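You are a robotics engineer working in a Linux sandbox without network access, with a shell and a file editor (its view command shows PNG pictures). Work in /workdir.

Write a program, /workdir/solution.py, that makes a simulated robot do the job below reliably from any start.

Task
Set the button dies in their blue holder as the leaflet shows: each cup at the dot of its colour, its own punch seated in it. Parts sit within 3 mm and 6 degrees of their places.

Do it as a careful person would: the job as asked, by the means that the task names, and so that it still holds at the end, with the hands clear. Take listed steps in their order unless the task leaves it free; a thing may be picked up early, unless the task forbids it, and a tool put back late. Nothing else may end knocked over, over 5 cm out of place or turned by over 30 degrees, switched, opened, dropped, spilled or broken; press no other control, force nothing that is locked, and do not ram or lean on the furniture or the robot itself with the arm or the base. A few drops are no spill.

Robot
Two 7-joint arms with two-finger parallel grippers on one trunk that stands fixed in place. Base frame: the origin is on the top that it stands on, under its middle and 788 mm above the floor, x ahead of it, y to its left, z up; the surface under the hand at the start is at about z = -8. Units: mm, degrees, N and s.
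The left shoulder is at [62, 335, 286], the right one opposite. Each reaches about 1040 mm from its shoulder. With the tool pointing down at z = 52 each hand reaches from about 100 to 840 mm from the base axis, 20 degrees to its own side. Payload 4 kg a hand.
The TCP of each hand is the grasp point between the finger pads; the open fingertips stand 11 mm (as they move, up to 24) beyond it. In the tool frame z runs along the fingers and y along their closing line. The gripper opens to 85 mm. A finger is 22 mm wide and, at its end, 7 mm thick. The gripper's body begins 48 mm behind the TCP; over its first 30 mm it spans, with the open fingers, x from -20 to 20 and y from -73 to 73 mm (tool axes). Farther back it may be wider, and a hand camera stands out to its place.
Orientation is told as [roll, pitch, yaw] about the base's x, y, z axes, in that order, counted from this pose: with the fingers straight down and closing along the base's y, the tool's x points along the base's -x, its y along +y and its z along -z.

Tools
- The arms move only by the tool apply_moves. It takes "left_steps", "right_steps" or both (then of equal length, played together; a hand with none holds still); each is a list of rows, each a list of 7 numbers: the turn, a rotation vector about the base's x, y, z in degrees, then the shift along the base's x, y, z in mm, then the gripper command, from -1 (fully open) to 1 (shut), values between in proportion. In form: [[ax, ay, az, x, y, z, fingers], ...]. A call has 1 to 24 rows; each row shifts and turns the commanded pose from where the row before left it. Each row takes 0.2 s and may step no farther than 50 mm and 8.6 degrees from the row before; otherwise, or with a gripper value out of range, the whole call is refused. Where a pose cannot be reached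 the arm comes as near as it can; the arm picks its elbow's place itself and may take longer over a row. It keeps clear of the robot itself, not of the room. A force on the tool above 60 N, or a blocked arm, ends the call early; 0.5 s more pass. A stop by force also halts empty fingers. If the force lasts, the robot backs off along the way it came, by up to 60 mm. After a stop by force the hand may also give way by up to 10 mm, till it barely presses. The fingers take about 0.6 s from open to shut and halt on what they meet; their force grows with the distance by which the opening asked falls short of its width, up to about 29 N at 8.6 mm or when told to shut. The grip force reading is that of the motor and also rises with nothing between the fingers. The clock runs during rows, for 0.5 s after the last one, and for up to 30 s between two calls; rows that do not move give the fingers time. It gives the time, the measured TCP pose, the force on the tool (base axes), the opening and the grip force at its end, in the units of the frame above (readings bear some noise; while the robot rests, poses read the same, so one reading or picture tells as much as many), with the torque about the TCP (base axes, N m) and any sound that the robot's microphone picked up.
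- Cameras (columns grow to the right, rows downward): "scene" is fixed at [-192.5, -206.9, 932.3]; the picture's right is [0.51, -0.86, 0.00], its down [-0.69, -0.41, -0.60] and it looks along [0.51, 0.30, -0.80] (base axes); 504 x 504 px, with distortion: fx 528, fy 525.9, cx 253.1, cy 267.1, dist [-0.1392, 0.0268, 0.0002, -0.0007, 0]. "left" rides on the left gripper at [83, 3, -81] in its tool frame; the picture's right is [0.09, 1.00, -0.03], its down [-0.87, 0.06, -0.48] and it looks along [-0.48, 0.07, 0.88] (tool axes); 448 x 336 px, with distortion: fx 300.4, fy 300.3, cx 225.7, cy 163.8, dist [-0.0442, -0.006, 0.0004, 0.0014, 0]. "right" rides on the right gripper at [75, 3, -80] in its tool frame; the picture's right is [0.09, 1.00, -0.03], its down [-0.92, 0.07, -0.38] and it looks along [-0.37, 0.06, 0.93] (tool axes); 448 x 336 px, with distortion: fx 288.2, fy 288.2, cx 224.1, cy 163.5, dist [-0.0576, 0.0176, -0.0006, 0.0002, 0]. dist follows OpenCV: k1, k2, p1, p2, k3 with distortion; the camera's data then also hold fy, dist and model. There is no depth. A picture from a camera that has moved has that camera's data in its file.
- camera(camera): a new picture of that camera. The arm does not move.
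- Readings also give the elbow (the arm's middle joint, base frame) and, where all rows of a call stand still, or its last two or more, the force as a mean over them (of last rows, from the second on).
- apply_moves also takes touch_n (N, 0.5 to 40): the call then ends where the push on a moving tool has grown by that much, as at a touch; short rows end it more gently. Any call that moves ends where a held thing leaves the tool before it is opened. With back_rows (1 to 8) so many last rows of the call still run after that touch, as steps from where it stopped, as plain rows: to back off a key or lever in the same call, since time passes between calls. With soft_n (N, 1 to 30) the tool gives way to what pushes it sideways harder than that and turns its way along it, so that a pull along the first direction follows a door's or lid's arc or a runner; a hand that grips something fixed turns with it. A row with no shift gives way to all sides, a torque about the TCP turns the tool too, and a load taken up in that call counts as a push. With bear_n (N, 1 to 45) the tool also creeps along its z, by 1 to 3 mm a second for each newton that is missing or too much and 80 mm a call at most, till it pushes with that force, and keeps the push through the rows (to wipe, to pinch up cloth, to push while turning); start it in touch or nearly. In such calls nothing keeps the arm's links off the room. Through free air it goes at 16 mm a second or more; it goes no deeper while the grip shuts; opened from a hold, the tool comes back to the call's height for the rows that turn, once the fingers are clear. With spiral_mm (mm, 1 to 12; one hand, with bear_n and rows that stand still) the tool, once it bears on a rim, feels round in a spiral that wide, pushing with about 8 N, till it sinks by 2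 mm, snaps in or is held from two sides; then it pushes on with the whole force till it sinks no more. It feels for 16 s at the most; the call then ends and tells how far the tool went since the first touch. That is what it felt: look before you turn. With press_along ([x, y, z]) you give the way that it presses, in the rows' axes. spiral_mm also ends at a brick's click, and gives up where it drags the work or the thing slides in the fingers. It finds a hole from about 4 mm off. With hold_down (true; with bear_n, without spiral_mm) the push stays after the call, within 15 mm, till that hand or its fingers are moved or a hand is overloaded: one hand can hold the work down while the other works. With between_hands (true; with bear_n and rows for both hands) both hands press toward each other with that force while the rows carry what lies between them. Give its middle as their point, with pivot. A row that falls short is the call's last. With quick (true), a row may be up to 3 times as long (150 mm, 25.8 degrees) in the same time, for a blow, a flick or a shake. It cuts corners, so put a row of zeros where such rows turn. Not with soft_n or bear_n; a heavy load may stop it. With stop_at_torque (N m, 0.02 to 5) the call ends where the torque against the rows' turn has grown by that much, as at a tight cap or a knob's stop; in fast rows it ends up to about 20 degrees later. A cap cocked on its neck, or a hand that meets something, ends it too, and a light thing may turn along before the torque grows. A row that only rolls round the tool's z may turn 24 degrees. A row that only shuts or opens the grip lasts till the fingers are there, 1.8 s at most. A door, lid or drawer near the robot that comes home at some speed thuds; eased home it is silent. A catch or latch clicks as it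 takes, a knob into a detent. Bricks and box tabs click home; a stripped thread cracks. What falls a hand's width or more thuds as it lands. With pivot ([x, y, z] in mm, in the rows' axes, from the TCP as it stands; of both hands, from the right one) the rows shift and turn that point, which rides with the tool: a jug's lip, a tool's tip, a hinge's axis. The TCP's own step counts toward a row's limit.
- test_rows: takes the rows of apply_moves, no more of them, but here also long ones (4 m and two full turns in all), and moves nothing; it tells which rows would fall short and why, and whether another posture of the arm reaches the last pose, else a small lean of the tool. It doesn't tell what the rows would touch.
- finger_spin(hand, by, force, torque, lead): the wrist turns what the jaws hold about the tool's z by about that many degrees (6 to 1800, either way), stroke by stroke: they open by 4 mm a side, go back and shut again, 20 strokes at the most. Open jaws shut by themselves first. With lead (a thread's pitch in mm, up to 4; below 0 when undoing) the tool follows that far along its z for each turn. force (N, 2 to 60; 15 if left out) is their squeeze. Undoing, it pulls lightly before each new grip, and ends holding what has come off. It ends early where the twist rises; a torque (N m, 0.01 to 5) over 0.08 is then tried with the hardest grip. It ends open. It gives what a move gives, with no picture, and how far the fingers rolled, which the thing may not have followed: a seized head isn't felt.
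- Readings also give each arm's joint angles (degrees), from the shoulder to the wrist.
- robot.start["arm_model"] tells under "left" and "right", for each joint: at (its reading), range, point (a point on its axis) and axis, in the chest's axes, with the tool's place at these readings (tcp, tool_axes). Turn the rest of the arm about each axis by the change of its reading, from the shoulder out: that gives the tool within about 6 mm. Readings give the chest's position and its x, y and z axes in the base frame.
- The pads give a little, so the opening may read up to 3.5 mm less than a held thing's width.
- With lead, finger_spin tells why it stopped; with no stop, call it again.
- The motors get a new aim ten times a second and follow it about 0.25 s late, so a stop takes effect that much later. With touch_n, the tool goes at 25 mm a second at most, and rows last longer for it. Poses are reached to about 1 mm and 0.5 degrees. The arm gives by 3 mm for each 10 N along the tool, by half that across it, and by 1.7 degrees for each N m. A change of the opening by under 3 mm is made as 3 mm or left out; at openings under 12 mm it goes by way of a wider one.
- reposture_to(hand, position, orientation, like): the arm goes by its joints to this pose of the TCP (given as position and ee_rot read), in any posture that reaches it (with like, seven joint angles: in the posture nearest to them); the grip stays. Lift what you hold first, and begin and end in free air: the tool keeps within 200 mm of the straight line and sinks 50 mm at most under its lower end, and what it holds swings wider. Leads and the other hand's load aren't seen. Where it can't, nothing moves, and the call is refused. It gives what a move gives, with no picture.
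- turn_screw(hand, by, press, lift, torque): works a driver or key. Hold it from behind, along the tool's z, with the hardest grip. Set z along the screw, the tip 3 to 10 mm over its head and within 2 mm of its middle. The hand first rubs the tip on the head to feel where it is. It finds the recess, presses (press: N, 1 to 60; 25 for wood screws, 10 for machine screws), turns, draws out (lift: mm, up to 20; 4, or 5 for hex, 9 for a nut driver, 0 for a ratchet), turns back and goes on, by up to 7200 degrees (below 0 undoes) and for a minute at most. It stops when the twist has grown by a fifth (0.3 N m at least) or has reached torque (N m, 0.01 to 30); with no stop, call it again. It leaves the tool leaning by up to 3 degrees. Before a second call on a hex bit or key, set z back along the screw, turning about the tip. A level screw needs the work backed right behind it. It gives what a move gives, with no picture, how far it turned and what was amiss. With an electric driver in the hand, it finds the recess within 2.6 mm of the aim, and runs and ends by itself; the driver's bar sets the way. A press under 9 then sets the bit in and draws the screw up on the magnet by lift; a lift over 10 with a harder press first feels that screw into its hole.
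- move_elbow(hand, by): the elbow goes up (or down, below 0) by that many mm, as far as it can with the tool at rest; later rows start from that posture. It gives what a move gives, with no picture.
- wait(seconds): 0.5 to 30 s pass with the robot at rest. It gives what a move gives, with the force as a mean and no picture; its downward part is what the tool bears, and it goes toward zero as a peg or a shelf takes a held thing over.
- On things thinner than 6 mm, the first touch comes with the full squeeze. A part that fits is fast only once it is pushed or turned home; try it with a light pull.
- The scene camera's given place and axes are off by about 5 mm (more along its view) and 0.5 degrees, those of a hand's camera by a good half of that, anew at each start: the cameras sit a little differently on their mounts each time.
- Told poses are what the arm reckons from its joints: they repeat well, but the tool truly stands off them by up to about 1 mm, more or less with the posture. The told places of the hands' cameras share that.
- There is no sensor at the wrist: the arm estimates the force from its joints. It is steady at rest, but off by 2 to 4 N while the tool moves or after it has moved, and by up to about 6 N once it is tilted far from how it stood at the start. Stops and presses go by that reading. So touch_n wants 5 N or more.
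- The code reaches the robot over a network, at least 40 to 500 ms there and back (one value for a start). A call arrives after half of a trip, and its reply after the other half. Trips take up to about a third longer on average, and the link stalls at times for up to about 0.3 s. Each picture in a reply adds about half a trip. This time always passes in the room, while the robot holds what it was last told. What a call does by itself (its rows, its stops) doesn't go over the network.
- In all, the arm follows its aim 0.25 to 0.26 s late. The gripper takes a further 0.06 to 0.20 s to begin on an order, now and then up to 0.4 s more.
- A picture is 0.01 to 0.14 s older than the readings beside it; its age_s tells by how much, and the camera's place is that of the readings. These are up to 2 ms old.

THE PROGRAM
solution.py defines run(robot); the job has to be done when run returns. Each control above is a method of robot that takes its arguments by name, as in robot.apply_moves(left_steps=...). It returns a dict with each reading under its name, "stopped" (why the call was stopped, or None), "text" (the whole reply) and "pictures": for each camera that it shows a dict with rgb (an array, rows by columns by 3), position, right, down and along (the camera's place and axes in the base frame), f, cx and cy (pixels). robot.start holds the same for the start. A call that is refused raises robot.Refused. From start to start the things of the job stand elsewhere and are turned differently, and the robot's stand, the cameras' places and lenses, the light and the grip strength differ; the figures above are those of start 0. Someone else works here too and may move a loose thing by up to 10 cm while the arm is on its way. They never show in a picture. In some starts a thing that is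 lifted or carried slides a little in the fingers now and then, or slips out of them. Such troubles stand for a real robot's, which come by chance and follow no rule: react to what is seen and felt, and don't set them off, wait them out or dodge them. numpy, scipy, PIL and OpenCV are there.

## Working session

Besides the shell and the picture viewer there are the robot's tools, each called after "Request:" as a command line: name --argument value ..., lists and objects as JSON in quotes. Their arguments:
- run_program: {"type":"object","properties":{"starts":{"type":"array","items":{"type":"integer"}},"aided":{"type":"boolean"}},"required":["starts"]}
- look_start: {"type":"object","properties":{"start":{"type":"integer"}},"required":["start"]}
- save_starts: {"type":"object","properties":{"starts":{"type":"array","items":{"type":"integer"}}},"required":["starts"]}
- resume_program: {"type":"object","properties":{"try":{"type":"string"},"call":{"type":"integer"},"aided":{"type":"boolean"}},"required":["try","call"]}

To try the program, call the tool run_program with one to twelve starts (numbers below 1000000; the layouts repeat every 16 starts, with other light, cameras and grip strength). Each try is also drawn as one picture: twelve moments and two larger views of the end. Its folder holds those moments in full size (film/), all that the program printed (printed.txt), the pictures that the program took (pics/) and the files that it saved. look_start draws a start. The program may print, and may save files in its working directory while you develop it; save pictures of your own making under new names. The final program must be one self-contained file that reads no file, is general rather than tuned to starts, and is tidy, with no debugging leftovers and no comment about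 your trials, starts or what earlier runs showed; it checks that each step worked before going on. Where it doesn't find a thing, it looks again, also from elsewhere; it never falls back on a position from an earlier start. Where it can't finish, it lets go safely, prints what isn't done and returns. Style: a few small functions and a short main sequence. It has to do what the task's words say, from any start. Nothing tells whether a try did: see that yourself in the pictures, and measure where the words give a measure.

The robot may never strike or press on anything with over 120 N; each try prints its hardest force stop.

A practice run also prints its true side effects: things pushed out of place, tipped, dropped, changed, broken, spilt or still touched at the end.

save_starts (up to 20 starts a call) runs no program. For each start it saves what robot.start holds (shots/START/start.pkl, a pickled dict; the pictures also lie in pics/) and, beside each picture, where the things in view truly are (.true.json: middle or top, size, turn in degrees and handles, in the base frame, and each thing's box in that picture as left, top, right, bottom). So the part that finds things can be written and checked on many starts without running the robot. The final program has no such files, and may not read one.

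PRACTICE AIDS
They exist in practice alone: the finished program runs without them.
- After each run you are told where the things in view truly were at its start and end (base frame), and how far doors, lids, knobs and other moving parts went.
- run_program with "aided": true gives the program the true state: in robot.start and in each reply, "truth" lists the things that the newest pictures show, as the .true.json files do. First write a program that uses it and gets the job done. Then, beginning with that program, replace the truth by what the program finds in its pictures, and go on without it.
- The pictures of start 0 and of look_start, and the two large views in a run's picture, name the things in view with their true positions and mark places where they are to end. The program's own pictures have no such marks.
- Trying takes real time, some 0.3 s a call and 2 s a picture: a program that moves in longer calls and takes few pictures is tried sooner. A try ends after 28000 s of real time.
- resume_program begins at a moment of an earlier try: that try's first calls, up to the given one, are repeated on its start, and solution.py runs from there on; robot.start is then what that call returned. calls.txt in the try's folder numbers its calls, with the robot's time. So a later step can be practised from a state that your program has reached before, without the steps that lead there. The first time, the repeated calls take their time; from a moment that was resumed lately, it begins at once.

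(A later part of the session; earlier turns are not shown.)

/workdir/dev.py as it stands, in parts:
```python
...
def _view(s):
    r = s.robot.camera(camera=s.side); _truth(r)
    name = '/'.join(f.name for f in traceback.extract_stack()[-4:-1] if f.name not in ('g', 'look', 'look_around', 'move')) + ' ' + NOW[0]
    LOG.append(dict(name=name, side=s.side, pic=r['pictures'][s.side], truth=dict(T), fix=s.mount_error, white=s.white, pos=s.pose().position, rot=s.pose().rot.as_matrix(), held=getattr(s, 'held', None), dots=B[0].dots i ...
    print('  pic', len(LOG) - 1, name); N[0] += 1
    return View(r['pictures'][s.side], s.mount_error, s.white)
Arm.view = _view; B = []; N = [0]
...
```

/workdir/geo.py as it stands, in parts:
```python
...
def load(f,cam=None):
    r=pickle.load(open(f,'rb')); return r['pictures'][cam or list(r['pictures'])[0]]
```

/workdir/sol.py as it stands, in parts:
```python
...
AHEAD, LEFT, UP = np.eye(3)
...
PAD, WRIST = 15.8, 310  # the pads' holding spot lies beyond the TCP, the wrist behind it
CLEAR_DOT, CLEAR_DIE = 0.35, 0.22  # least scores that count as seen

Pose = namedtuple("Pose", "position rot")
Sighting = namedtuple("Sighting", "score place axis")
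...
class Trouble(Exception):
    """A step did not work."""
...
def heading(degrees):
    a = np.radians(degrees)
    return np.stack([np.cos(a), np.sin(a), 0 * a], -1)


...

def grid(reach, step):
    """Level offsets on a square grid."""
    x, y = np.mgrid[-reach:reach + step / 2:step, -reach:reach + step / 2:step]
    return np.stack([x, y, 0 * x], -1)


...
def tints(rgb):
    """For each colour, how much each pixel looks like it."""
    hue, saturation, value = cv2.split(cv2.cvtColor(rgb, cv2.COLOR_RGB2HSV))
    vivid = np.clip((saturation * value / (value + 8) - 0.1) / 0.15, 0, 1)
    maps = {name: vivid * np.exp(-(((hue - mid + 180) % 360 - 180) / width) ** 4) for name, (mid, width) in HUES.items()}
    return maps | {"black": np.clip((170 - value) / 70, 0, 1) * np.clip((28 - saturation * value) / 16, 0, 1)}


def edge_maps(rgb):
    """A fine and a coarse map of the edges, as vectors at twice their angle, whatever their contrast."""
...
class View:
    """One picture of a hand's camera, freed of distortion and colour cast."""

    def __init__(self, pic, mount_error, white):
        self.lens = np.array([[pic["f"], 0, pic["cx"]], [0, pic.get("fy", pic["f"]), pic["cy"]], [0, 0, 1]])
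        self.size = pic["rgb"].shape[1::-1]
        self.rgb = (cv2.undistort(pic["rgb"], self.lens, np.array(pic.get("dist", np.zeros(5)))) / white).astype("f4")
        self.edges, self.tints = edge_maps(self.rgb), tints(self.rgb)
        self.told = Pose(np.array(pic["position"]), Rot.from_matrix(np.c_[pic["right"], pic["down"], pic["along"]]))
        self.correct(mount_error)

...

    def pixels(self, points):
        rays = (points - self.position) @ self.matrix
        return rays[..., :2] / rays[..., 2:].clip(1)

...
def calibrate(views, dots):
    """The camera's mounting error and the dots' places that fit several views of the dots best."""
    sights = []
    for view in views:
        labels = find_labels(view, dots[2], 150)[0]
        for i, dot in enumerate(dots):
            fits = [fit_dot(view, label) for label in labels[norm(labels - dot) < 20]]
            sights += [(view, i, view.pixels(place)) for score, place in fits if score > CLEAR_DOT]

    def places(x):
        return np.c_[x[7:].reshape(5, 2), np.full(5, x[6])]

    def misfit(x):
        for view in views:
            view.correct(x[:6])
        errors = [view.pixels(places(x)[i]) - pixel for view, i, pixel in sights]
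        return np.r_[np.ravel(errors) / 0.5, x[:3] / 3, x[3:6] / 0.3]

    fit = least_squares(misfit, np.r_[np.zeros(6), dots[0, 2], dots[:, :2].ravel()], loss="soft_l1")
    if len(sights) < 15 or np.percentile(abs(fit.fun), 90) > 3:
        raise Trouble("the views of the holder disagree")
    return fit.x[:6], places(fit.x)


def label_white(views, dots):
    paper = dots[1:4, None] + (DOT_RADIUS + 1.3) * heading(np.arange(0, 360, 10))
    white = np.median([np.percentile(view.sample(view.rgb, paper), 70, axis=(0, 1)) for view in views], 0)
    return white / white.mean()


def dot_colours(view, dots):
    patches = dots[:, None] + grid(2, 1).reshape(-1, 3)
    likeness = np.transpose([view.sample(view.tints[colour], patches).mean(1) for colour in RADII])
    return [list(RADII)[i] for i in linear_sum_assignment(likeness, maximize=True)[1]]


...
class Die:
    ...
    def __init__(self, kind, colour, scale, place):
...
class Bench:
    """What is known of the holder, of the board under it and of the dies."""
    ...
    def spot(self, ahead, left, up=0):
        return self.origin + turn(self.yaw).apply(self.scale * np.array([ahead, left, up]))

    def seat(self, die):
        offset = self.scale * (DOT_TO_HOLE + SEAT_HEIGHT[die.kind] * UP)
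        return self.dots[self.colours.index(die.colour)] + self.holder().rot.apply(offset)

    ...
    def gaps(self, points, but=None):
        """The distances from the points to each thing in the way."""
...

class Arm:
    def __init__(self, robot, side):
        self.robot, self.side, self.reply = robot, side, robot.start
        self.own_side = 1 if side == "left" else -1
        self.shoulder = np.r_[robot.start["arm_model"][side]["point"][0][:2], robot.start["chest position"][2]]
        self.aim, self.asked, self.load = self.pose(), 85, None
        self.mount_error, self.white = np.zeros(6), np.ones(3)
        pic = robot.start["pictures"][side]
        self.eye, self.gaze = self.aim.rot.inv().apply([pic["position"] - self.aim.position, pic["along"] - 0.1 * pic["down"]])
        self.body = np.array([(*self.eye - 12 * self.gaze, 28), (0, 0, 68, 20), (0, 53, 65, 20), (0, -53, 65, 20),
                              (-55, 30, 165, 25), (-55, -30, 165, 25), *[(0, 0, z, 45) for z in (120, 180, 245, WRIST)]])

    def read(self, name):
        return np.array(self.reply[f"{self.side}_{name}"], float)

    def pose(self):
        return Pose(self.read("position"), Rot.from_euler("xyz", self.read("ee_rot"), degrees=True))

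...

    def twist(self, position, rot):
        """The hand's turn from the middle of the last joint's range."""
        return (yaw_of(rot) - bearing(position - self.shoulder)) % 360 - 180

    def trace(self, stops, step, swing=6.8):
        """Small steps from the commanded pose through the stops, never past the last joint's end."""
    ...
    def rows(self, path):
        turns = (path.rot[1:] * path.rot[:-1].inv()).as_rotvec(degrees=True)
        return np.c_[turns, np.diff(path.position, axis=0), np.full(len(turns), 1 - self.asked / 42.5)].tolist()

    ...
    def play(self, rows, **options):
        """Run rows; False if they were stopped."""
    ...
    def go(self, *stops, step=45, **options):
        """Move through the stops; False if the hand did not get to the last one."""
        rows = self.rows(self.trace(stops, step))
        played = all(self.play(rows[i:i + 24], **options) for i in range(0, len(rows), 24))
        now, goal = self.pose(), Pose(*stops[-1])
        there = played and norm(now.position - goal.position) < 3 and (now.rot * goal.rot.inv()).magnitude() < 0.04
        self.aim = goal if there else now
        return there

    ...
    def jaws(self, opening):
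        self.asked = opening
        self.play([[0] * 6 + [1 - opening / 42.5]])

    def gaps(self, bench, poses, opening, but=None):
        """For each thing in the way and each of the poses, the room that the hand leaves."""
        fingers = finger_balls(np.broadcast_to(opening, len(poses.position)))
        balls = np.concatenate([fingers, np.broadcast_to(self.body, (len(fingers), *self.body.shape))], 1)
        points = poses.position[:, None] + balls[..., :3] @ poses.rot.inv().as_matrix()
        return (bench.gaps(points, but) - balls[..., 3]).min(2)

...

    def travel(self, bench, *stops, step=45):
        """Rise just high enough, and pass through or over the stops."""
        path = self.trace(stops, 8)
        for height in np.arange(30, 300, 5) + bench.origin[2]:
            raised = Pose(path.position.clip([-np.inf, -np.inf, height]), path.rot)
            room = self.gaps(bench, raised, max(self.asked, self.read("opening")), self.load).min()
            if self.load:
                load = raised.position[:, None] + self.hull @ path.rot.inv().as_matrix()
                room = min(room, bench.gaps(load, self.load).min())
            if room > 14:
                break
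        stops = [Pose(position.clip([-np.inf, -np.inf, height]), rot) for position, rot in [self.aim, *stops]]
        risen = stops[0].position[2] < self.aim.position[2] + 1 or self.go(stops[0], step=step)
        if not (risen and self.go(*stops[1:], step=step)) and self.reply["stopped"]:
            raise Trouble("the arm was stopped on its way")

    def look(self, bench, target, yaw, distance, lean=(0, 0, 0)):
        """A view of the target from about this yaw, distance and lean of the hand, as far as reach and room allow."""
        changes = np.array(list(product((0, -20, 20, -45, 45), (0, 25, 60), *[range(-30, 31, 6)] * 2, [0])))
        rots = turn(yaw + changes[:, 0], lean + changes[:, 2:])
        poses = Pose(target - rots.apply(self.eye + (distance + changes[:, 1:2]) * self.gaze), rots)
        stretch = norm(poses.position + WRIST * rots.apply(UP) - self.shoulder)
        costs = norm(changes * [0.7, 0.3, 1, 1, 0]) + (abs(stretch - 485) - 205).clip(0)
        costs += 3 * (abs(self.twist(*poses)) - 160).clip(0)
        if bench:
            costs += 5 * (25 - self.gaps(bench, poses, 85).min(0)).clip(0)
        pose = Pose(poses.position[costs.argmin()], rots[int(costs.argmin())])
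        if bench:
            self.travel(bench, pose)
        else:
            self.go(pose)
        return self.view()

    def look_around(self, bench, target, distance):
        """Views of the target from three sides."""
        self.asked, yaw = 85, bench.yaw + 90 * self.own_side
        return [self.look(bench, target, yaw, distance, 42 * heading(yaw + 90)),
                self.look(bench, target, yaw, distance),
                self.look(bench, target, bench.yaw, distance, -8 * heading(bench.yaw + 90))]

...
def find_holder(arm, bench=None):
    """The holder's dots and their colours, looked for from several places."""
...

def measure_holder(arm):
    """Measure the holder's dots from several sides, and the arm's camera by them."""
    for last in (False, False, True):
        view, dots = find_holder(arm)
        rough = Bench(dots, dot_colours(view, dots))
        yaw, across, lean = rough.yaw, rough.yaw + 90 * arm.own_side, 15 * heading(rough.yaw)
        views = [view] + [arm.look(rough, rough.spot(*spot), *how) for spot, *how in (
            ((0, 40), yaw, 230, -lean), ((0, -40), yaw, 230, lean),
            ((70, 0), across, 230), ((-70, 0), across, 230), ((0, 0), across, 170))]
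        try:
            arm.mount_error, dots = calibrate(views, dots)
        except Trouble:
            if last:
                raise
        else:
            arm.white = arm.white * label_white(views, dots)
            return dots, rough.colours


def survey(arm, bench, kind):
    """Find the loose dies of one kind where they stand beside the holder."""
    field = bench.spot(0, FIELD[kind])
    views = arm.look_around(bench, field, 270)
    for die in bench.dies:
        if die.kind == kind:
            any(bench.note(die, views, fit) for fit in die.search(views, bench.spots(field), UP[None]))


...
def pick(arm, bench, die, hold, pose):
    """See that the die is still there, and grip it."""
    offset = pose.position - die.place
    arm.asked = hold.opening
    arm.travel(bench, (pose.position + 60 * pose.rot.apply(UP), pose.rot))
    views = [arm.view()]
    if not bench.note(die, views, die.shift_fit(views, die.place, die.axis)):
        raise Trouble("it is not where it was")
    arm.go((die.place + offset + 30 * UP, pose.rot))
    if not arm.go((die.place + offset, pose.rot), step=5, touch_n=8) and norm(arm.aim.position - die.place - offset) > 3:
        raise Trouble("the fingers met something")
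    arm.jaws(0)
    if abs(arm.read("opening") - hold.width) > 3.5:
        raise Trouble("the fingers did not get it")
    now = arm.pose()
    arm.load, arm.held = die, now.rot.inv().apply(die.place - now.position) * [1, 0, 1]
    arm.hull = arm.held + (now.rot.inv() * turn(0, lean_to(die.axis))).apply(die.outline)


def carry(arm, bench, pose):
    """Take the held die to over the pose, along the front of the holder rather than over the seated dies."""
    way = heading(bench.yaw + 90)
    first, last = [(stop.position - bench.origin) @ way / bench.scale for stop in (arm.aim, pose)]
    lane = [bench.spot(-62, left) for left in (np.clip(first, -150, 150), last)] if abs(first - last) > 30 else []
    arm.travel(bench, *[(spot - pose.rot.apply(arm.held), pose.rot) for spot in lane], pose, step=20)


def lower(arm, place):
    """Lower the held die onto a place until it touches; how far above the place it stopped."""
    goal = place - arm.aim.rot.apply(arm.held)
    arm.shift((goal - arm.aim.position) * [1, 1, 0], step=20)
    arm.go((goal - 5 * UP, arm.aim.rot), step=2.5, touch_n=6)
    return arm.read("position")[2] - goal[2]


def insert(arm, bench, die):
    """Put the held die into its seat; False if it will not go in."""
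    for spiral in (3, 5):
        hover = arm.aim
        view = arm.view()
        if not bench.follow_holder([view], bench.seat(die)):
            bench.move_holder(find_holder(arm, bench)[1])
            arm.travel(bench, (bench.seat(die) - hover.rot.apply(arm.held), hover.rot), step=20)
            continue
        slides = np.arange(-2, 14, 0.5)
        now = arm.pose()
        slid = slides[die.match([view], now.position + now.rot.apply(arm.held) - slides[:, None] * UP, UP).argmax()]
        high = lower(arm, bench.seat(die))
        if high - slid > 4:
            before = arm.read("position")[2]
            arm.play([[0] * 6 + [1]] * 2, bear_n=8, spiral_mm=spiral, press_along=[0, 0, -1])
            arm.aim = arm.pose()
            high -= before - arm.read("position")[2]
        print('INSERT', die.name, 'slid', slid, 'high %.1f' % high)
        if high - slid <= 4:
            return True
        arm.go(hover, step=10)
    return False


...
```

```bash
cd /workdir && sed -n '/PLAN blue punch pitch -55/,/PLAN blue punch pitch 0/p' runs/008_start18/out.txt | grep -v NOTE | cut -c1-330 | head -20; cat > t13.py <<'E'
from sol import *
import pickle,glob
print([pickle.load(open(f,'rb'))['pictures']['scene']['position'] for f in sorted(glob.glob('shots/*/start.pkl'))[:8]])
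L=pickle.load(open('runs/008_start18/log.pkl','rb'))
I=[i for i,e in enumerate(L) if e['truth']['blue punch die']['tilt']>20 or 'insert blue punch' in e['name']];ims=[]
for i in I[-16:]:
    e=L[i];im=e['pic']['rgb'][...,::-1].copy();cv2.putText(im,'%d %s'%(i,e['name']),(5,15),0,.5,(0,0,255),1);ims.append(im)
cv2.imwrite('v/a.png',np.vstack([np.hstack(ims[k:k+4]) for k in range(0,16,4)]))
E
python3 t13.py
```

```text
  PLAN blue punch pitch -55 [-12.9   0.    5.6] w 35.1 53.1 take [ 0.  37.3 59.7] put [  0.  -55.   81.3] goal [226.7 -26.8  72.9] [0. 0. 1.] SEAT
     l t 720.2 12  [157.1 -98.   93.3] [-0.5 37.5 59.2] F [-1.8 -1.3  0.6] o 52.7 J [ 18  46 -51 127  17   1  49]  
  pic 80 set_die/pick blue punch
     l t 721.2 1  [ 138.5 -130.2   75.6] [-0.5 37.5 59.1] F [-1.8  0.2  0.1] o 52.7 J [ 27  47 -46 125  16  -1  47]  
     l t 723.2 7 {'touch_n': 8} [ 138.1 -130.    44.9] [-0.5 37.5 59.1] F [-2. -1.  1.] o 52.7 J [ 30  51 -42 125  17  -6  48]  
     l t 724.4 1  [ 138. -130.   45.] [-0.5 37.5 59.1] F [-2.4 -1.1  1.1] o 34.1 J [ 30  51 -42 125  17  -6  48]  
     l t 728.4 15  [ 138.4 -130.1  334.8] [-0.2 37.2 59.4] F [-1.4  0.2 -0.6] o 34.1 J [  2  25 -80 103   0  43  45]  
     l t 731.7 23  [ 139.4 -134.7  335.4] [  8.1 -22.4  71.7] F [1.1 0.1 0.4] o 34.1 J [ 78  42  -9  44   7 117  22]  ['left hand out of reach, approached as far as the arm can: row 10 (row 10: joint 6 at its end (1 is at the shoulder); sho']
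  SHORT [224.7 -39.6 334.4] [ 139.4 -134.7  335.4]
  pic 81 set_die/insert blue punch
  holder [0.4 0.9 0.  0.4 0.9 0. ]
     l t 734.0 7  [226.3 -33.9 335.1] [  8.2 -22.3  71.8] F [ 0.  -0.6 -0.7] o 34.1 J [ 64  29 -10  66  10 106  33]  
     l t 739.4 24 {'touch_n': 6} [226.2 -34.1 274.5] [  8.3 -22.3  71.8] F [0.9 0.3 1.7] o 34.1 J [ 64  31 -10  75  10  97  31]  
     l t 744.9 24 {'touch_n': 6} [226.3 -33.9 214.8] [  8.2 -22.3  71.8] F [ 1.4 -0.2  0.6] o 34.1 J [65 34 -8 81 10 87 30]  
     l t 750.2 24 {'touch_n': 6} [226.5 -34.2 154.8] [  8.2 -22.3  71.8] F [ 0.  -0.8  1. ] o 34.1 J [65 38 -8 86 11 78 28]  
     l t 755.6 24 {'touch_n': 6} [226.1 -33.9  94.5] [  8.2 -22.3  71.8] F [ 0.7 -0.4  0.3] o 34.1 J [65 43 -8 89 12 70 27]  
     l t 756.9 7 {'touch_n': 6} [226.8 -34.   91.9] [  8.2 -22.3  71.8] F [ 0.7 -0.1  2.4] o 34.1 J [65 44 -8 89 12 70 27] stopped in row 3 (left hand): the force on the tool changed by as much as was asked; the commanded pose now li 
  TOUCH 7.4
INSERT blue punch slid 9.5 high 7.4
     l t 758.1 1  [226.  -34.9  91.9] [  8.2 -22.3  71.8] F [ 0.4 -0.8  2.1] o 53.3 J [65 44 -8 89 12 70 27]  
[array([-192.5, -206.9,  932.3]), array([-202.5, -341.5,  875.9]), array([-371.7, -315.4,  678.6]), array([-187.2, -355.1,  891.3]), array([-268.9, -341.2,  810.6]), array([-264.7, 1107.4, 1539.9]), array([ -61.3,  -53.7, 1008. ]), array([-148.8, -331.5,  844.6])]
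```

View /workdir/v/a.png

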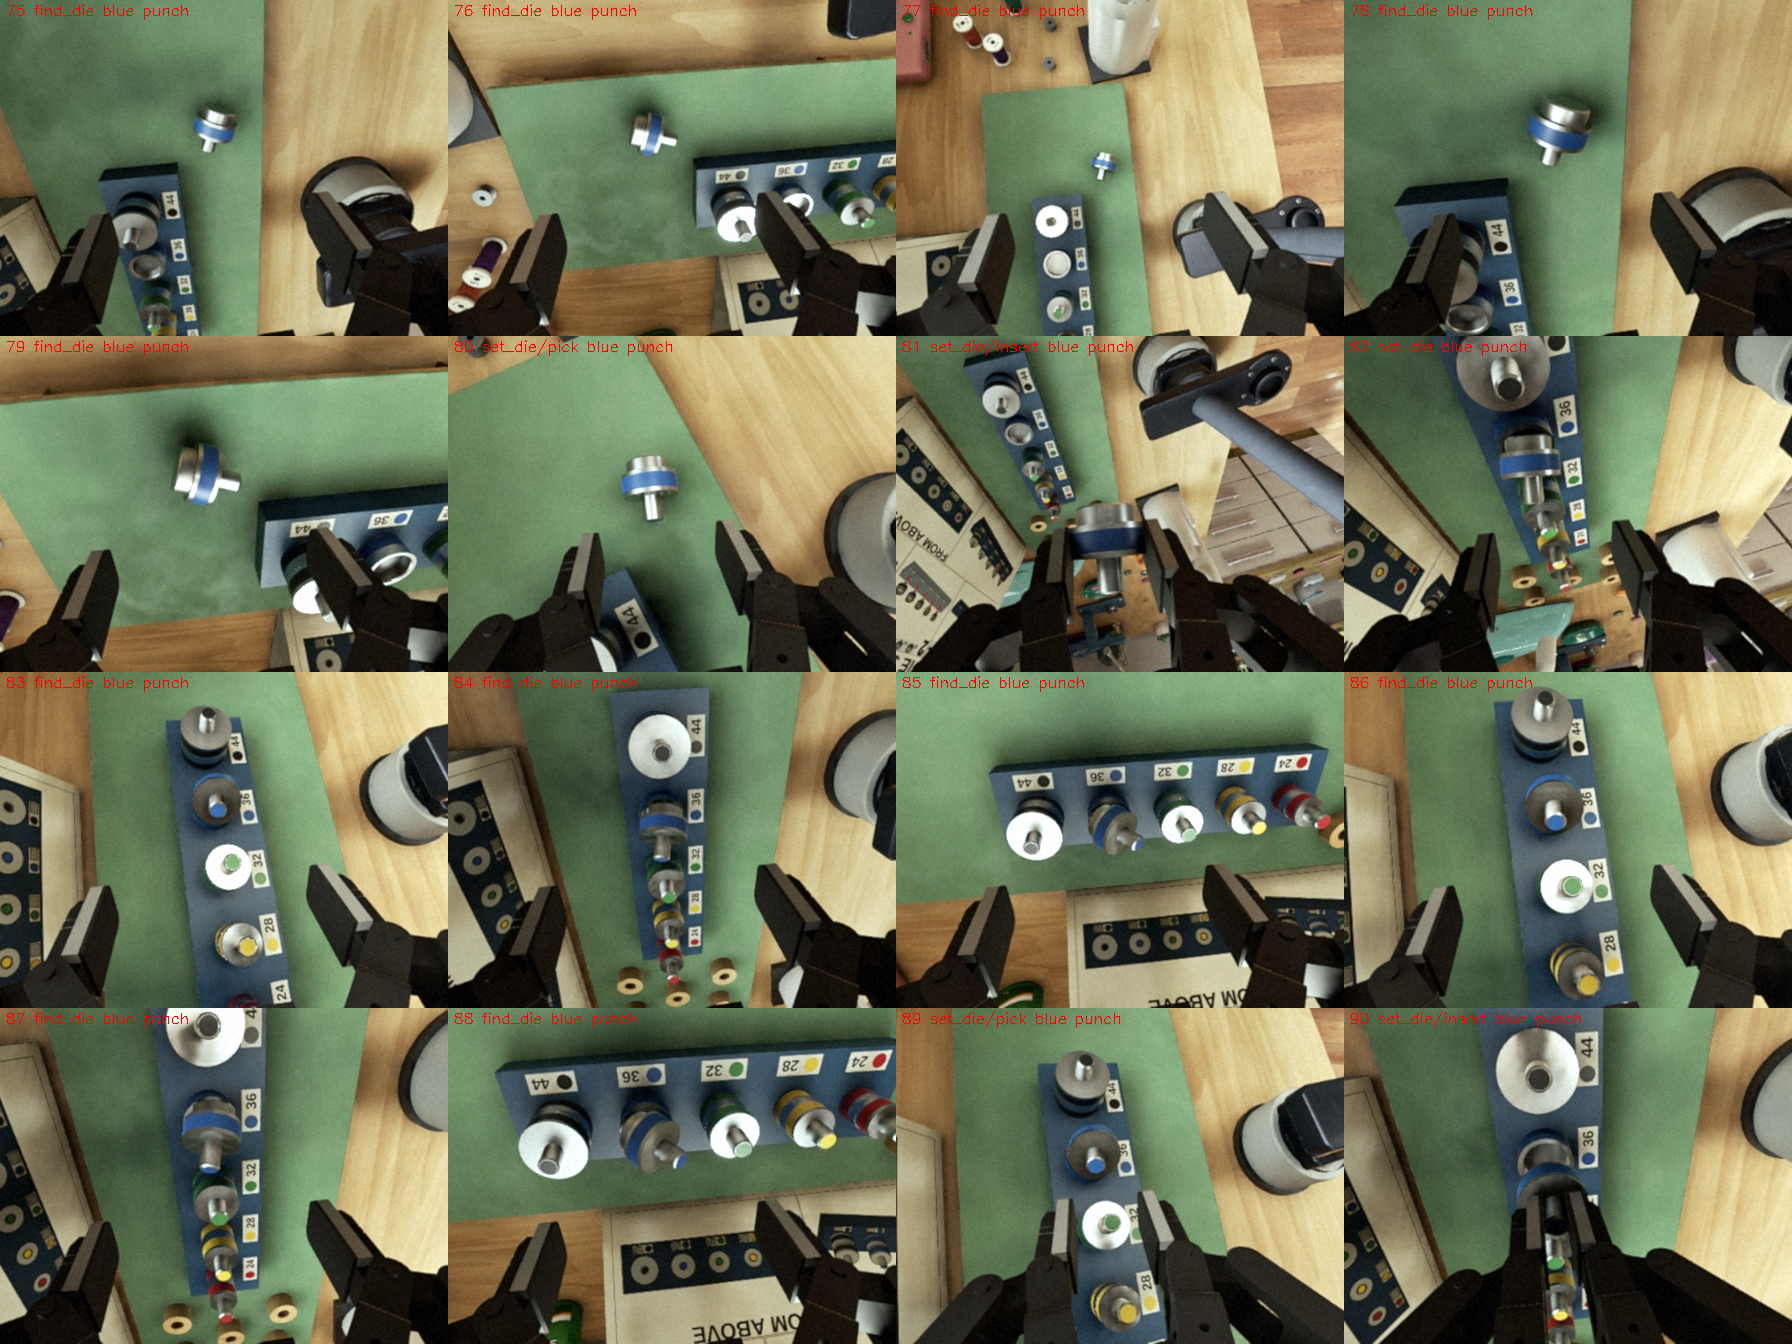

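```bash
cd /workdir && cat > ed.py <<'E'
def sub(*pairs, f='/workdir/sol.py'):
    s=open(f).read()
    for a,b in zip(pairs[::2],pairs[1::2]):
        if isinstance(a,tuple):
            assert s.count(a[0])==1,(s.count(a[0]),a[0]);i=s.index(a[0]);j=s.index(a[1],i+1) if a[1] else len(s);s=s[:i]+b+s[j:]
        else:
            assert s.count(a)==1,(s.count(a),a);s=s.replace(a,b)
    open(f,'w').write(s)
E
python3 - <<'E'
from ed import sub
sub(('    def __init__(self, pic, mount_error, white):','    def pixels'),'''    def __init__(self, pic, joints, errors, white):
        self.lens = np.array([[pic["f"], 0, pic["cx"]], [0, pic.get("fy", pic["f"]), pic["cy"]], [0, 0, 1]])
        self.size, self.joints = pic["rgb"].shape[1::-1], joints
        self.rgb = (cv2.undistort(pic["rgb"], self.lens, np.array(pic.get("dist", np.zeros(5)))) / white).astype("f4")
        self.edges, self.tints = edge_maps(self.rgb), tints(self.rgb)
        self.told = Pose(np.array(pic["position"]), Rot.from_matrix(np.c_[pic["right"], pic["down"], pic["along"]]))
        self.correct(errors)

    def correct(self, errors):
        """Allow for the errors: the camera's shift and turn on its mount, and the seven joints' offsets."""
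        position, rot = offset_pose(self.told, self.joints, errors[6:])
        self.position = position + rot.apply(errors[:3])
        self.matrix = (rot * Rot.from_rotvec(errors[3:6], degrees=True)).as_matrix() @ self.lens.T

''',
'def grid(reach','''def offset_pose(pose, joints, offsets):
    """A pose on the hand after small turns of the joints, each given by a point and its axis."""
    turns = np.radians(offsets)[:, None] * joints[:, 1]
    return Pose(pose.position + np.cross(turns, pose.position - joints[:, 0]).sum(0), Rot.from_rotvec(turns.sum(0)) * pose.rot)


def grid(reach''',
'''"""The camera's mounting error and''','''"""The arm's errors and''',
('    def places(x):','def label_white'),'''    def places(x):
        return np.c_[x[14:].reshape(5, 2), np.full(5, x[13])]

    def misfit(x):
        for view in views:
            view.correct(x[:13])
        misses = [view.pixels(places(x)[i]) - pixel for view, i, pixel in sights]
        return np.r_[np.ravel(misses) / 0.3, x[:3] / 3, x[3:6] / 0.3, x[6:13] / 0.12]

    fit = least_squares(misfit, np.r_[np.zeros(13), dots[0, 2], dots[:, :2].ravel()], loss="soft_l1")
    if len(sights) < 15 or np.percentile(abs(fit.fun), 90) > 4:
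        raise Trouble("the views of the holder disagree")
    return fit.x[:13], places(fit.x)


''',
('        self.shoulder = np.r_','        pic = robot.start["pictures"]'),'''        self.model, self.chest = robot.start["arm_model"][side], np.array(robot.start["chest position"])
        self.shoulder = self.chest + self.model["point"][1]
        self.errors, self.white = np.zeros(13), np.ones(3)
        self.aim, self.asked, self.load = self.pose(), 85, None
''',
('    def pose(self):','    def twist'),'''    def joints(self):
        """A point and the axis of each joint as the arm stands."""
        rot, shift, joints = Rot.identity(), self.chest, []
        for angle, point, axis in zip(self.read("joint angles") - self.model["at"], self.model["point"], self.model["axis"]):
            joints.append((shift + rot.apply(point), rot.apply(axis)))
            rot = rot * Rot.from_rotvec(angle * np.array(axis), degrees=True)
            shift = joints[-1][0] - rot.apply(point)
        return np.array(joints)

    def pose(self):
        told = Pose(self.read("position"), Rot.from_euler("xyz", self.read("ee_rot"), degrees=True))
        return Pose(offset_pose(told, self.joints(), self.errors[6:]).position, told.rot)

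    def drift(self):
        return self.pose().position - self.read("position")

    def view(self):
        return View(self.robot.camera(camera=self.side)["pictures"][self.side], self.joints(), self.errors, self.white)

    def adopt(self, errors, white):
        drift, self.errors, self.white = self.drift(), errors, self.white * white
        self.aim = Pose(self.aim.position + self.drift() - drift, self.aim.rot)

''',
'''        rows = self.rows(self.trace(stops, step))
''','''        rows, drift = self.rows(self.trace(stops, step)), self.drift()
''',
'now, goal = self.pose(), Pose(*stops[-1])','now, goal = self.pose(), Pose(stops[-1][0] + self.drift() - drift, stops[-1][1])',
('    def travel(self','    def look(self'),'''    def room(self, bench, path, height):
        """The room that the hand and its load leave to each thing along a path raised to a height."""
        path = raised(path, height)
        room = self.gaps(bench, path, max(self.asked, self.read("opening")), self.load).min(1)
        if self.load:
            load = path.position[:, None] + self.hull @ path.rot.inv().as_matrix()
            room = np.minimum(room, bench.gaps(load, self.load).min((1, 2)))
        return room

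    def travel(self, bench, *stops, step=45):
        """Rise just high enough and pass through or over the stops; False if they are out of reach."""
        path, heights = self.trace(stops, 8), bench.origin[2] + np.arange(30, 200, 5)
        wanted = np.minimum(14, self.room(bench, path, heights[-1]) - 1)
        height = next(height for height in heights if (self.room(bench, path, height) > wanted).all())
        stops = [raised(stop, height) for stop in stops]
        risen = height < self.aim.position[2] + 1 or self.go(raised(self.aim, height), step=step)
        there = risen and self.go(*stops, step=step)
        if not there and self.reply["stopped"]:
            raise Trouble("the arm was stopped on its way")
        return there

''',
'class Arm:','''def raised(pose, height):
    position, rot = pose
    return Pose(position.clip([-np.inf, -np.inf, height]), rot)


class Arm:''',
('def measure_holder(arm):','def survey'),'''def measure_holder(arm, tries=3):
    """Measure the holder's dots from several sides, and the arm's errors by them. Gives the dots and their colours."""
    view, dots = find_holder(arm)
    rough = Bench(dots, dot_colours(view, dots))
    views = [view, *arm.look_around(rough, rough.spot(0, 30 * arm.own_side), 270),
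             *arm.look_around(rough, rough.spot(0, -60 * arm.own_side, 15), 170)]
    try:
        errors, dots = calibrate(views, dots)
    except Trouble:
        if tries > 1:
            return measure_holder(arm, tries - 1)
        raise
    arm.adopt(errors, label_white(views, dots))
    return dots, rough.colours


''',
'''    arm.travel(bench, (pose.position + 60 * pose.rot.apply(UP), pose.rot))
''','''    if not arm.travel(bench, (pose.position + 60 * pose.rot.apply(UP), pose.rot)):
        raise Trouble("the arm does not reach it")
''',
'''    arm.travel(bench, *[(spot - pose.rot.apply(arm.held), pose.rot) for spot in lane], pose, step=20)
''','''    if not arm.travel(bench, *[(spot - pose.rot.apply(arm.held), pose.rot) for spot in lane], pose, step=20):
        raise Trouble("the arm does not reach its place")
''',
'''            before = arm.read("position")[2]
''','',
'''            arm.aim = arm.pose()
            high -= before - arm.read("position")[2]
''','''            arm.aim = arm.pose()
            arm.shift(-8 * UP, step=2, touch_n=5)
            high = (arm.aim.position + arm.aim.rot.apply(arm.held) - bench.seat(die))[2]
''',
'return arm.read("position")[2] - goal[2]','return arm.pose().position[2] - goal[2]',
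'    arm.load, arm.held = die, now','    die.seated = False\n    arm.load, arm.held = die, now',
'CLEAR_DOT, CLEAR_DIE = 0.35, 0.22','CLEAR_DOT, CLEAR_DIE = 0.35, 0.19',
)
sub("fix=s.mount_error,","fix=s.errors, joints=s.joints(),","View(r['pictures'][s.side], s.mount_error, s.white)","View(r['pictures'][s.side], s.joints(), s.errors, s.white)",f='dev.py')
E
cat > drop.py <<'E'
# ---- development only: drop dies on purpose to practise the recovery ----
_carry = carry; DROPPED = set(); RNG = []
def carry(arm, bench, pose):
    die = arm.load
    if not RNG: RNG.append(np.random.default_rng(int(abs(arm.robot.start['left_position'][0]) * 10)))
    rng = RNG[0]
    if die.name in DROPPED or DROPPED.add(die.name) or rng.random() > PDROP: return _carry(arm, bench, pose)
    go = arm.go
    def dropping(*stops, step=45, **k):
        if len(stops) == 1: return go(*stops, step=step, **k)
        arm.go = go
        path = arm.trace(stops, step); rows = arm.rows(path); n = rng.integers(1, len(rows) + 1); rows = rows[:n]
        a = rng.uniform(-60, 60); w = path.rot[int(n)].apply(heading(90 + a)) * 8
        rows += [[*w, 0, 0, 3, 1]] * int(rng.integers(1, 4) if die.kind == 'cup' else rng.integers(3, 7))
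        o = 1 - (float(arm.read('opening')) + 14) / 42.5; v = rng.uniform(-8, 8, 2)
        rows += [[0, 0, 0, *v, 2, o]] * 2 + [[0, 0, 0, 0, 0, 5, o]] * 2
        arm.load = None
        for i in range(0, len(rows), 24): arm.play(np.array(rows[i:i + 24]).tolist())
        arm.load = die; print('DROP', die.name); arm.jaws(0)
    arm.go = dropping
    try: _carry(arm, bench, pose)
    finally: arm.go = go
PDROP = 0.4
E
cat sol.py dev.py drop.py > solution.py; grep -B3 -A2 slipped runs/008_start18/out.txt | cut -c1-150
```

```text
     l t 412.9 1  [ 247.7 -264.5   94.3] [ 0.  -0.2 81.4] F [ 0.9 -0.3  0.7] o 30.1 J [ 61  56 -25  60  22  68  13]  
     l t 414.9 7 {'touch_n': 8} [ 247.7 -264.9   64.8] [ 0.  -0.2 81.4] F [ 0.4 -0.3  1.7] o 30.1 J [ 61  58 -25  61  23  64  12]  
     l t 416.0 1  [ 247.6 -264.9   64.5] [ 0.1 -0.2 81.4] F [ 0.5 -0.2  2. ] o 11.5 J [ 61  58 -25  61  23  64  12]  
blue punch: it slipped out of the fingers
     l t 418.5 1  [ 247.6 -264.2  124.6] [ 0.  -0.2 81.4] F [ 0.4 -1.1  1.8] o 12.1 J [ 61  54 -25  58  22  71  13]  
     l t 420.0 4  [ 247.4 -264.1  180.3] [ 0.  -0.1 81.4] F [-0.5 -1.2  2.4] o 12.1 J [ 62  51 -26  53  20  78  15]  
```

Request:
run_program --starts '[0,19,20,21]' --aided true

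```text
start 0: the program ran to its end; ended at 649 s after 290 calls; force stops 0; side effects: none; picture: runs/010_start0/film.png
truly, at the start (base frame, mm): red cup die middle [421.0, 223.0, 35.0], turned -102.0 degrees; red punch die middle [338.0, -202.0, 34.0], turned 94.0 degrees; yellow cup die middle [275.0, 201.0, 33.0], turned -97.0 degrees; yellow punch die middle [193.0, -187.0, 34.0], turned 129.0 degrees; green cup die middle [359.0, 201.0, 35.0], turned 157.0 degrees; green punch die middle [290.0, -232.0, 34.0], turned 36.0 degrees; blue cup die middle [308.0, 247.0, 35.0], turned 48.0 degrees; blue punch die middle [311.0, -291.0, 34.0], turned 46.0 degrees; black cup die middle [406.0, 152.0, 35.0], turned -78.0 degrees; black punch die middle [209.0, -249.0, 34.0], turned -39.0 degrees; die set leaflet middle [536.0, 51.0, 125.0], turned -102.0 degrees; die holder middle [317.0, -14.0, 27.0], turned -102.0 degrees; green work board middle [312.0, -13.0, 12.0], turned -102.0 degrees; starch bottle trigger middle [555.0, -189.0, 172.0], turned to -0.0 degrees (shut 0.0, open 20.0); iron heat dial middle [531.0, 359.0, 71.0], turned to 0.0 degrees (shut 0.0, open 270.0); coat button middle [408.0, 594.0, -1.0], turned -91.0 degrees
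truly, at the end (base frame, mm): red cup die middle [344.0, 85.0, 40.0], turned -102.0 degrees; red punch die middle [344.0, 84.0, 67.0], turned 94.0 degrees; yellow cup die middle [333.0, 39.0, 40.0], turned -93.0 degrees; yellow punch die middle [333.0, 39.0, 67.0], turned 130.0 degrees; green cup die middle [323.0, -10.0, 40.0], turned 163.0 degrees; green punch die middle [324.0, -10.0, 67.0], turned 36.0 degrees; blue cup die middle [313.0, -59.0, 40.0], turned 45.0 degrees; blue punch die middle [313.0, -59.0, 67.0], turned 46.0 degrees; black cup die middle [301.0, -112.0, 40.0], turned -78.0 degrees; black punch die middle [301.0, -112.0, 67.0], turned -39.0 degrees; presser foot lever middle [287.0, -625.0, 178.0], turned to 48.0 degrees (shut 0.0, open 50.0); sewing machine needle bar middle [266.0, -671.0, 152.0], slid to 0.0 (shut 0.0, open 24.0); bobbin winder start key middle [408.0, -479.0, 35.0], slid to -0.0 (shut 0.0, open 2.0); bobbin winder spindle middle [441.0, -517.0, 36.0], turned to -0.0 degrees (shut 0.0, open 360.0); thread spool middle [332.0, -468.0, 18.0], turned -167.0 degrees; sewing machine middle [267.0, -791.0, 152.0], turned -102.0 degrees
truly, parts that move: starch bottle trigger turns from 0 (shut) to 20 (open) degrees: -0 at the start, -0 to -0 on the way, -0 at the end; iron heat dial turns from 0 (shut) to 270 (open) degrees: 0 at the start, 0 to 0 on the way, 0 at the end; presser foot lever turns from 0 (shut) to 50 (open) degrees: 48 at the start, 48 to 48 on the way, 48 at the end; sewing machine needle bar slides from 0 (shut) to 24 (open) mm: 0 at the start, 0 to 0 on the way, 0 at the end; bobbin winder start key slides from 0 (shut) to 2 (open) mm: -0 at the start, -0 to -0 on the way, -0 at the end; bobbin winder spindle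 turns from 0 (shut) to 360 (open) degrees: -0 at the start, -0 to -0 on the way, -0 at the end
DROP green cup
green cup: it slipped out of the fingers
yellow punch: it slipped out of the fingers
yellow punch: it slipped out of the fingers
All cups and punches are seated.
 cpu 148

start 19: the program ran to its end; ended at 4341 s after 1584 calls; force stops 0; side effects: none; picture: runs/010_start19/film.png
truly, at the start (base frame, mm): red cup die middle [315.0, 353.0, 34.0], turned -50.0 degrees; red punch die middle [367.0, -95.0, 34.0], turned 83.0 degrees; yellow cup die middle [201.0, 272.0, 34.0], turned -85.0 degrees; yellow punch die middle [214.0, -109.0, 34.0], turned 17.0 degrees; green cup die middle [195.0, 343.0, 34.0], turned 83.0 degrees; green punch die middle [308.0, -148.0, 34.0], turned -107.0 degrees; blue cup die middle [259.0, 313.0, 34.0], turned 55.0 degrees; blue punch die middle [356.0, -185.0, 34.0], turned 164.0 degrees; black cup die middle [322.0, 279.0, 34.0], turned -85.0 degrees; black punch die middle [230.0, -184.0, 34.0], turned -4.0 degrees; iron heat dial middle [398.0, 507.0, 69.0], turned to 0.0 degrees (shut 0.0, open 270.0); die set leaflet middle [493.0, 214.0, 123.0], turned -85.0 degrees; iron plug middle [665.0, 590.0, 100.0], turned -85.0 degrees; sewing box right lid middle [486.0, 821.0, 95.0], turned to -0.0 degrees (shut 0.0, open 115.0); iron middle [383.0, 505.0, 66.0], turned 5.0 degrees; iron cord middle [592.0, 562.0, 12.0]
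truly, at the end (base frame, mm): red cup die middle [199.0, 111.0, 27.0], turned 23.0 degrees; red punch die middle [373.0, -151.0, 34.0], turned 93.0 degrees; yellow cup die middle [272.0, 73.0, 40.0], turned 102.0 degrees; yellow punch die middle [272.0, 73.0, 68.0], turned 24.0 degrees; green cup die middle [291.0, 27.0, 56.0], turned -14.0 degrees; green punch die middle [324.0, -212.0, 34.0], turned -97.0 degrees; blue cup die middle [310.0, -24.0, 40.0], turned -40.0 degrees; blue punch die middle [309.0, -24.0, 68.0], turned 178.0 degrees; black cup die middle [330.0, -77.0, 40.0], turned 145.0 degrees; black punch die middle [330.0, -77.0, 68.0], turned 6.0 degrees; sewing machine start key middle [428.0, -553.0, 168.0], slid to -0.0 (shut 0.0, open 2.0); presser foot lever middle [455.0, -505.0, 176.0], turned to 47.9 degrees (shut 0.0, open 50.0); sewing machine needle bar middle [448.0, -556.0, 150.0], slid to 0.2 (shut 0.0, open 24.0); iron heat dial middle [398.0, 507.0, 69.0], turned to 0.0 degrees (shut 0.0, open 270.0); sewing machine middle [485.0, -670.0, 150.0], turned -85.0 degrees; sewing machine presser foot middle [461.0, -557.0, 67.0], slid to -0.0 (shut 0.0, open 5.0)
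truly, parts that move: iron heat dial turns from 0 (shut) to 270 (open) degrees: 0 at the start, 0 to 0 on the way, 0 at the end; sewing box right lid turns from 0 (shut) to 115 (open) degrees: -0 at the start, -0 to -0 on the way, -0 at the end; presser foot lever turns from 0 (shut) to 50 (open) degrees: 48 at the start, 47.9 to 48 on the way, 47.9 at the end; sewing machine presser foot slides from 0 (shut) to 5 (open) mm: -0 at the start, -0 to -0 on the way, -0 at the end; sewing machine stitch dial turns from 0 (shut) to 120 (open) degrees: 0 at the start, 0 to 0 on the way, 0 at the end; bobbin winder start key slides from 0 (shut) to 2 (open) mm: -0 at the start, -0 to -0 on the way, -0 at the end; sewing machine start key slides from 0 (shut) to 2 (open) mm: -0 at the start, -0 to -0 on the way, -0 at the end; sewing machine needle bar slides from 0 (shut) to 24 (open) mm: 0.2 at the start, 0.2 to 0.2 on the way, 0.2 at the end
ill not go in
yellow cup: it will not go in
yellow cup: it will not go in
black cup: it is not where it was
black cup: it will not go in
green cup: the arm was stopped on its way
green cup: the arm was stopped on its way
red cup: the fingers did not get it
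red cup: the fingers cannot get at it
red cup: the fingers cannot get at it
red cup: the fingers cannot get at it
red cup: the fingers cannot get at it
red cup: the fingers cannot get at it
yellow punch: the arm does not reach it
DROP blue punch
blue punch: it slipped out of the fingers
Not seated: green cup, red cup, green punch, red punch
 cpu 1460

start 20: the program ran to its end; ended at 548 s after 216 calls; force stops 0; side effects: sewer is still touched; picture: runs/010_start20/film.png
truly, at the start (base frame, mm): red cup die middle [323.0, 345.0, 40.0], turned -139.0 degrees; red punch die middle [259.0, -106.0, 39.0], turned 58.0 degrees; yellow cup die middle [211.0, 262.0, 40.0], turned 111.0 degrees; yellow punch die middle [373.0, -84.0, 39.0], turned 31.0 degrees; green cup die middle [268.0, 304.0, 40.0], turned -13.0 degrees; green punch die middle [379.0, -154.0, 39.0], turned 153.0 degrees; blue cup die middle [203.0, 333.0, 40.0], turned -16.0 degrees; blue punch die middle [323.0, -156.0, 39.0], turned -22.0 degrees; black cup die middle [331.0, 271.0, 40.0], turned -54.0 degrees; black punch die middle [258.0, -207.0, 39.0], turned 6.0 degrees; starch bottle trigger middle [602.0, -26.0, 175.0], turned to -0.0 degrees (shut 0.0, open 20.0); die holder middle [297.0, 77.0, 32.0], turned -84.0 degrees; green work board middle [292.0, 76.0, 16.0], turned -84.0 degrees; iron heat dial middle [403.0, 500.0, 74.0], turned to 0.0 degrees (shut 0.0, open 270.0); die set leaflet middle [504.0, 209.0, 128.0], turned -84.0 degrees; starch bottle middle [628.0, -42.0, 108.0], turned -31.0 degrees
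truly, at the end (base frame, mm): red cup die middle [213.0, 169.0, 32.0], turned -153.0 degrees; red punch die middle [259.0, -97.0, 39.0], turned 59.0 degrees; yellow cup die middle [294.0, 137.0, 45.0], turned 107.0 degrees; yellow punch die middle [374.0, -80.0, 39.0], turned 31.0 degrees; green cup die middle [300.0, 86.0, 45.0], turned -11.0 degrees; green punch die middle [380.0, -149.0, 39.0], turned 153.0 degrees; blue cup die middle [306.0, 33.0, 45.0], turned -30.0 degrees; blue punch die middle [324.0, -150.0, 39.0], turned -23.0 degrees; black cup die middle [313.0, -23.0, 45.0], turned -52.0 degrees; black punch die middle [260.0, -198.0, 39.0], turned 16.0 degrees; die holder middle [296.0, 80.0, 32.0], turned -83.0 degrees; green work board middle [294.0, 84.0, 16.0], turned -84.0 degrees; starch bottle trigger middle [602.0, -26.0, 175.0], turned to -0.0 degrees (shut 0.0, open 20.0); thread spool middle [457.0, -250.0, 21.0], turned -86.0 degrees; spare bobbin middle [310.0, -308.0, 1.0], turned -71.0 degrees; die set leaflet middle [504.0, 209.0, 128.0], turned -84.0 degrees
truly, parts that move: starch bottle trigger turns from 0 (shut) to 20 (open) degrees: -0 at the start, -0 to -0 on the way, -0 at the end; iron heat dial turns from 0 (shut) to 270 (open) degrees: 0 at the start, 0 to 0 on the way, 0 at the end
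red cup: it slipped out of the fingers
red cup: the arm does not reach its place
red cup: the fingers cannot get at it
red cup: the fingers cannot get at it
Traceback (most recent call last):
<run_path>.Trouble: the arm was stopped on its way

 cpu 230

start 21: the program ran to its end; ended at 274 s after 131 calls; force stops 1, the hardest at 79 N; side effects: sewer is still touched; picture: runs/010_start21/film.png
truly, at the start (base frame, mm): red cup die middle [294.0, 306.0, 41.0], turned -82.0 degrees; red punch die middle [367.0, -132.0, 41.0], turned -4.0 degrees; yellow cup die middle [188.0, 222.0, 41.0], turned 128.0 degrees; yellow punch die middle [257.0, -147.0, 41.0], turned 50.0 degrees; green cup die middle [178.0, 290.0, 41.0], turned 128.0 degrees; green punch die middle [359.0, -193.0, 41.0], turned 135.0 degrees; blue cup die middle [242.0, 264.0, 41.0], turned 50.0 degrees; blue punch die middle [316.0, -175.0, 41.0], turned -30.0 degrees; black cup die middle [304.0, 234.0, 41.0], turned -82.0 degrees; black punch die middle [239.0, -229.0, 41.0], turned -9.0 degrees; iron heat dial middle [350.0, 468.0, 77.0], turned to 0.0 degrees (shut 0.0, open 270.0); iron plug middle [612.0, 565.0, 108.0], turned -82.0 degrees; starch bottle trigger middle [625.0, -64.0, 179.0], turned to -0.0 degrees (shut 0.0, open 20.0); die holder middle [277.0, 44.0, 34.0], turned -82.0 degrees; iron middle [335.0, 466.0, 74.0], turned 8.0 degrees; die set leaflet middle [460.0, 181.0, 131.0], turned -82.0 degrees
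truly, at the end (base frame, mm): red cup die middle [267.0, 147.0, 47.0], turned -20.0 degrees; red punch die middle [367.0, -132.0, 41.0], turned -4.0 degrees; yellow cup die middle [274.0, 100.0, 47.0], turned 128.0 degrees; yellow punch die middle [257.0, -147.0, 41.0], turned 50.0 degrees; green cup die middle [280.0, 50.0, 47.0], turned -157.0 degrees; blue cup die middle [288.0, -1.0, 47.0], turned 50.0 degrees; blue punch die middle [316.0, -175.0, 41.0], turned -30.0 degrees; black cup die middle [295.0, -55.0, 47.0], turned -83.0 degrees; black punch die middle [239.0, -229.0, 41.0], turned -9.0 degrees; die holder middle [277.0, 44.0, 34.0], turned -82.0 degrees; green work board middle [272.0, 44.0, 19.0], turned -82.0 degrees; die set leaflet middle [460.0, 181.0, 131.0], turned -82.0 degrees; starch bottle middle [603.0, -86.0, 111.0], turned -135.0 degrees; spare bobbin middle [347.0, -342.0, 4.0], turned -60.0 degrees; starch bottle trigger middle [625.0, -64.0, 179.0], turned to -0.0 degrees (shut 0.0, open 20.0); iron heat dial middle [350.0, 468.0, 77.0], turned to 0.0 degrees (shut 0.0, open 270.0)
truly, parts that move: iron heat dial turns from 0 (shut) to 270 (open) degrees: 0 at the start, 0 to 0 on the way, 0 at the end; starch bottle trigger turns from 0 (shut) to 20 (open) degrees: -0 at the start, -0 to -0 on the way, -0 at the end; sewing box right lid turns from 0 (shut) to 115 (open) degrees: -0 at the start, -0 to -0 on the way, -0 at the end; bobbin winder start key slides from 0 (shut) to 2 (open) mm: -0 at the start, -0 to -0 on the way, -0 at the end
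DROP red cup
red cup: it slipped out of the fingers
Traceback (most recent call last):
<run_path>.Trouble: the arm was stopped on its way

 cpu 58
```

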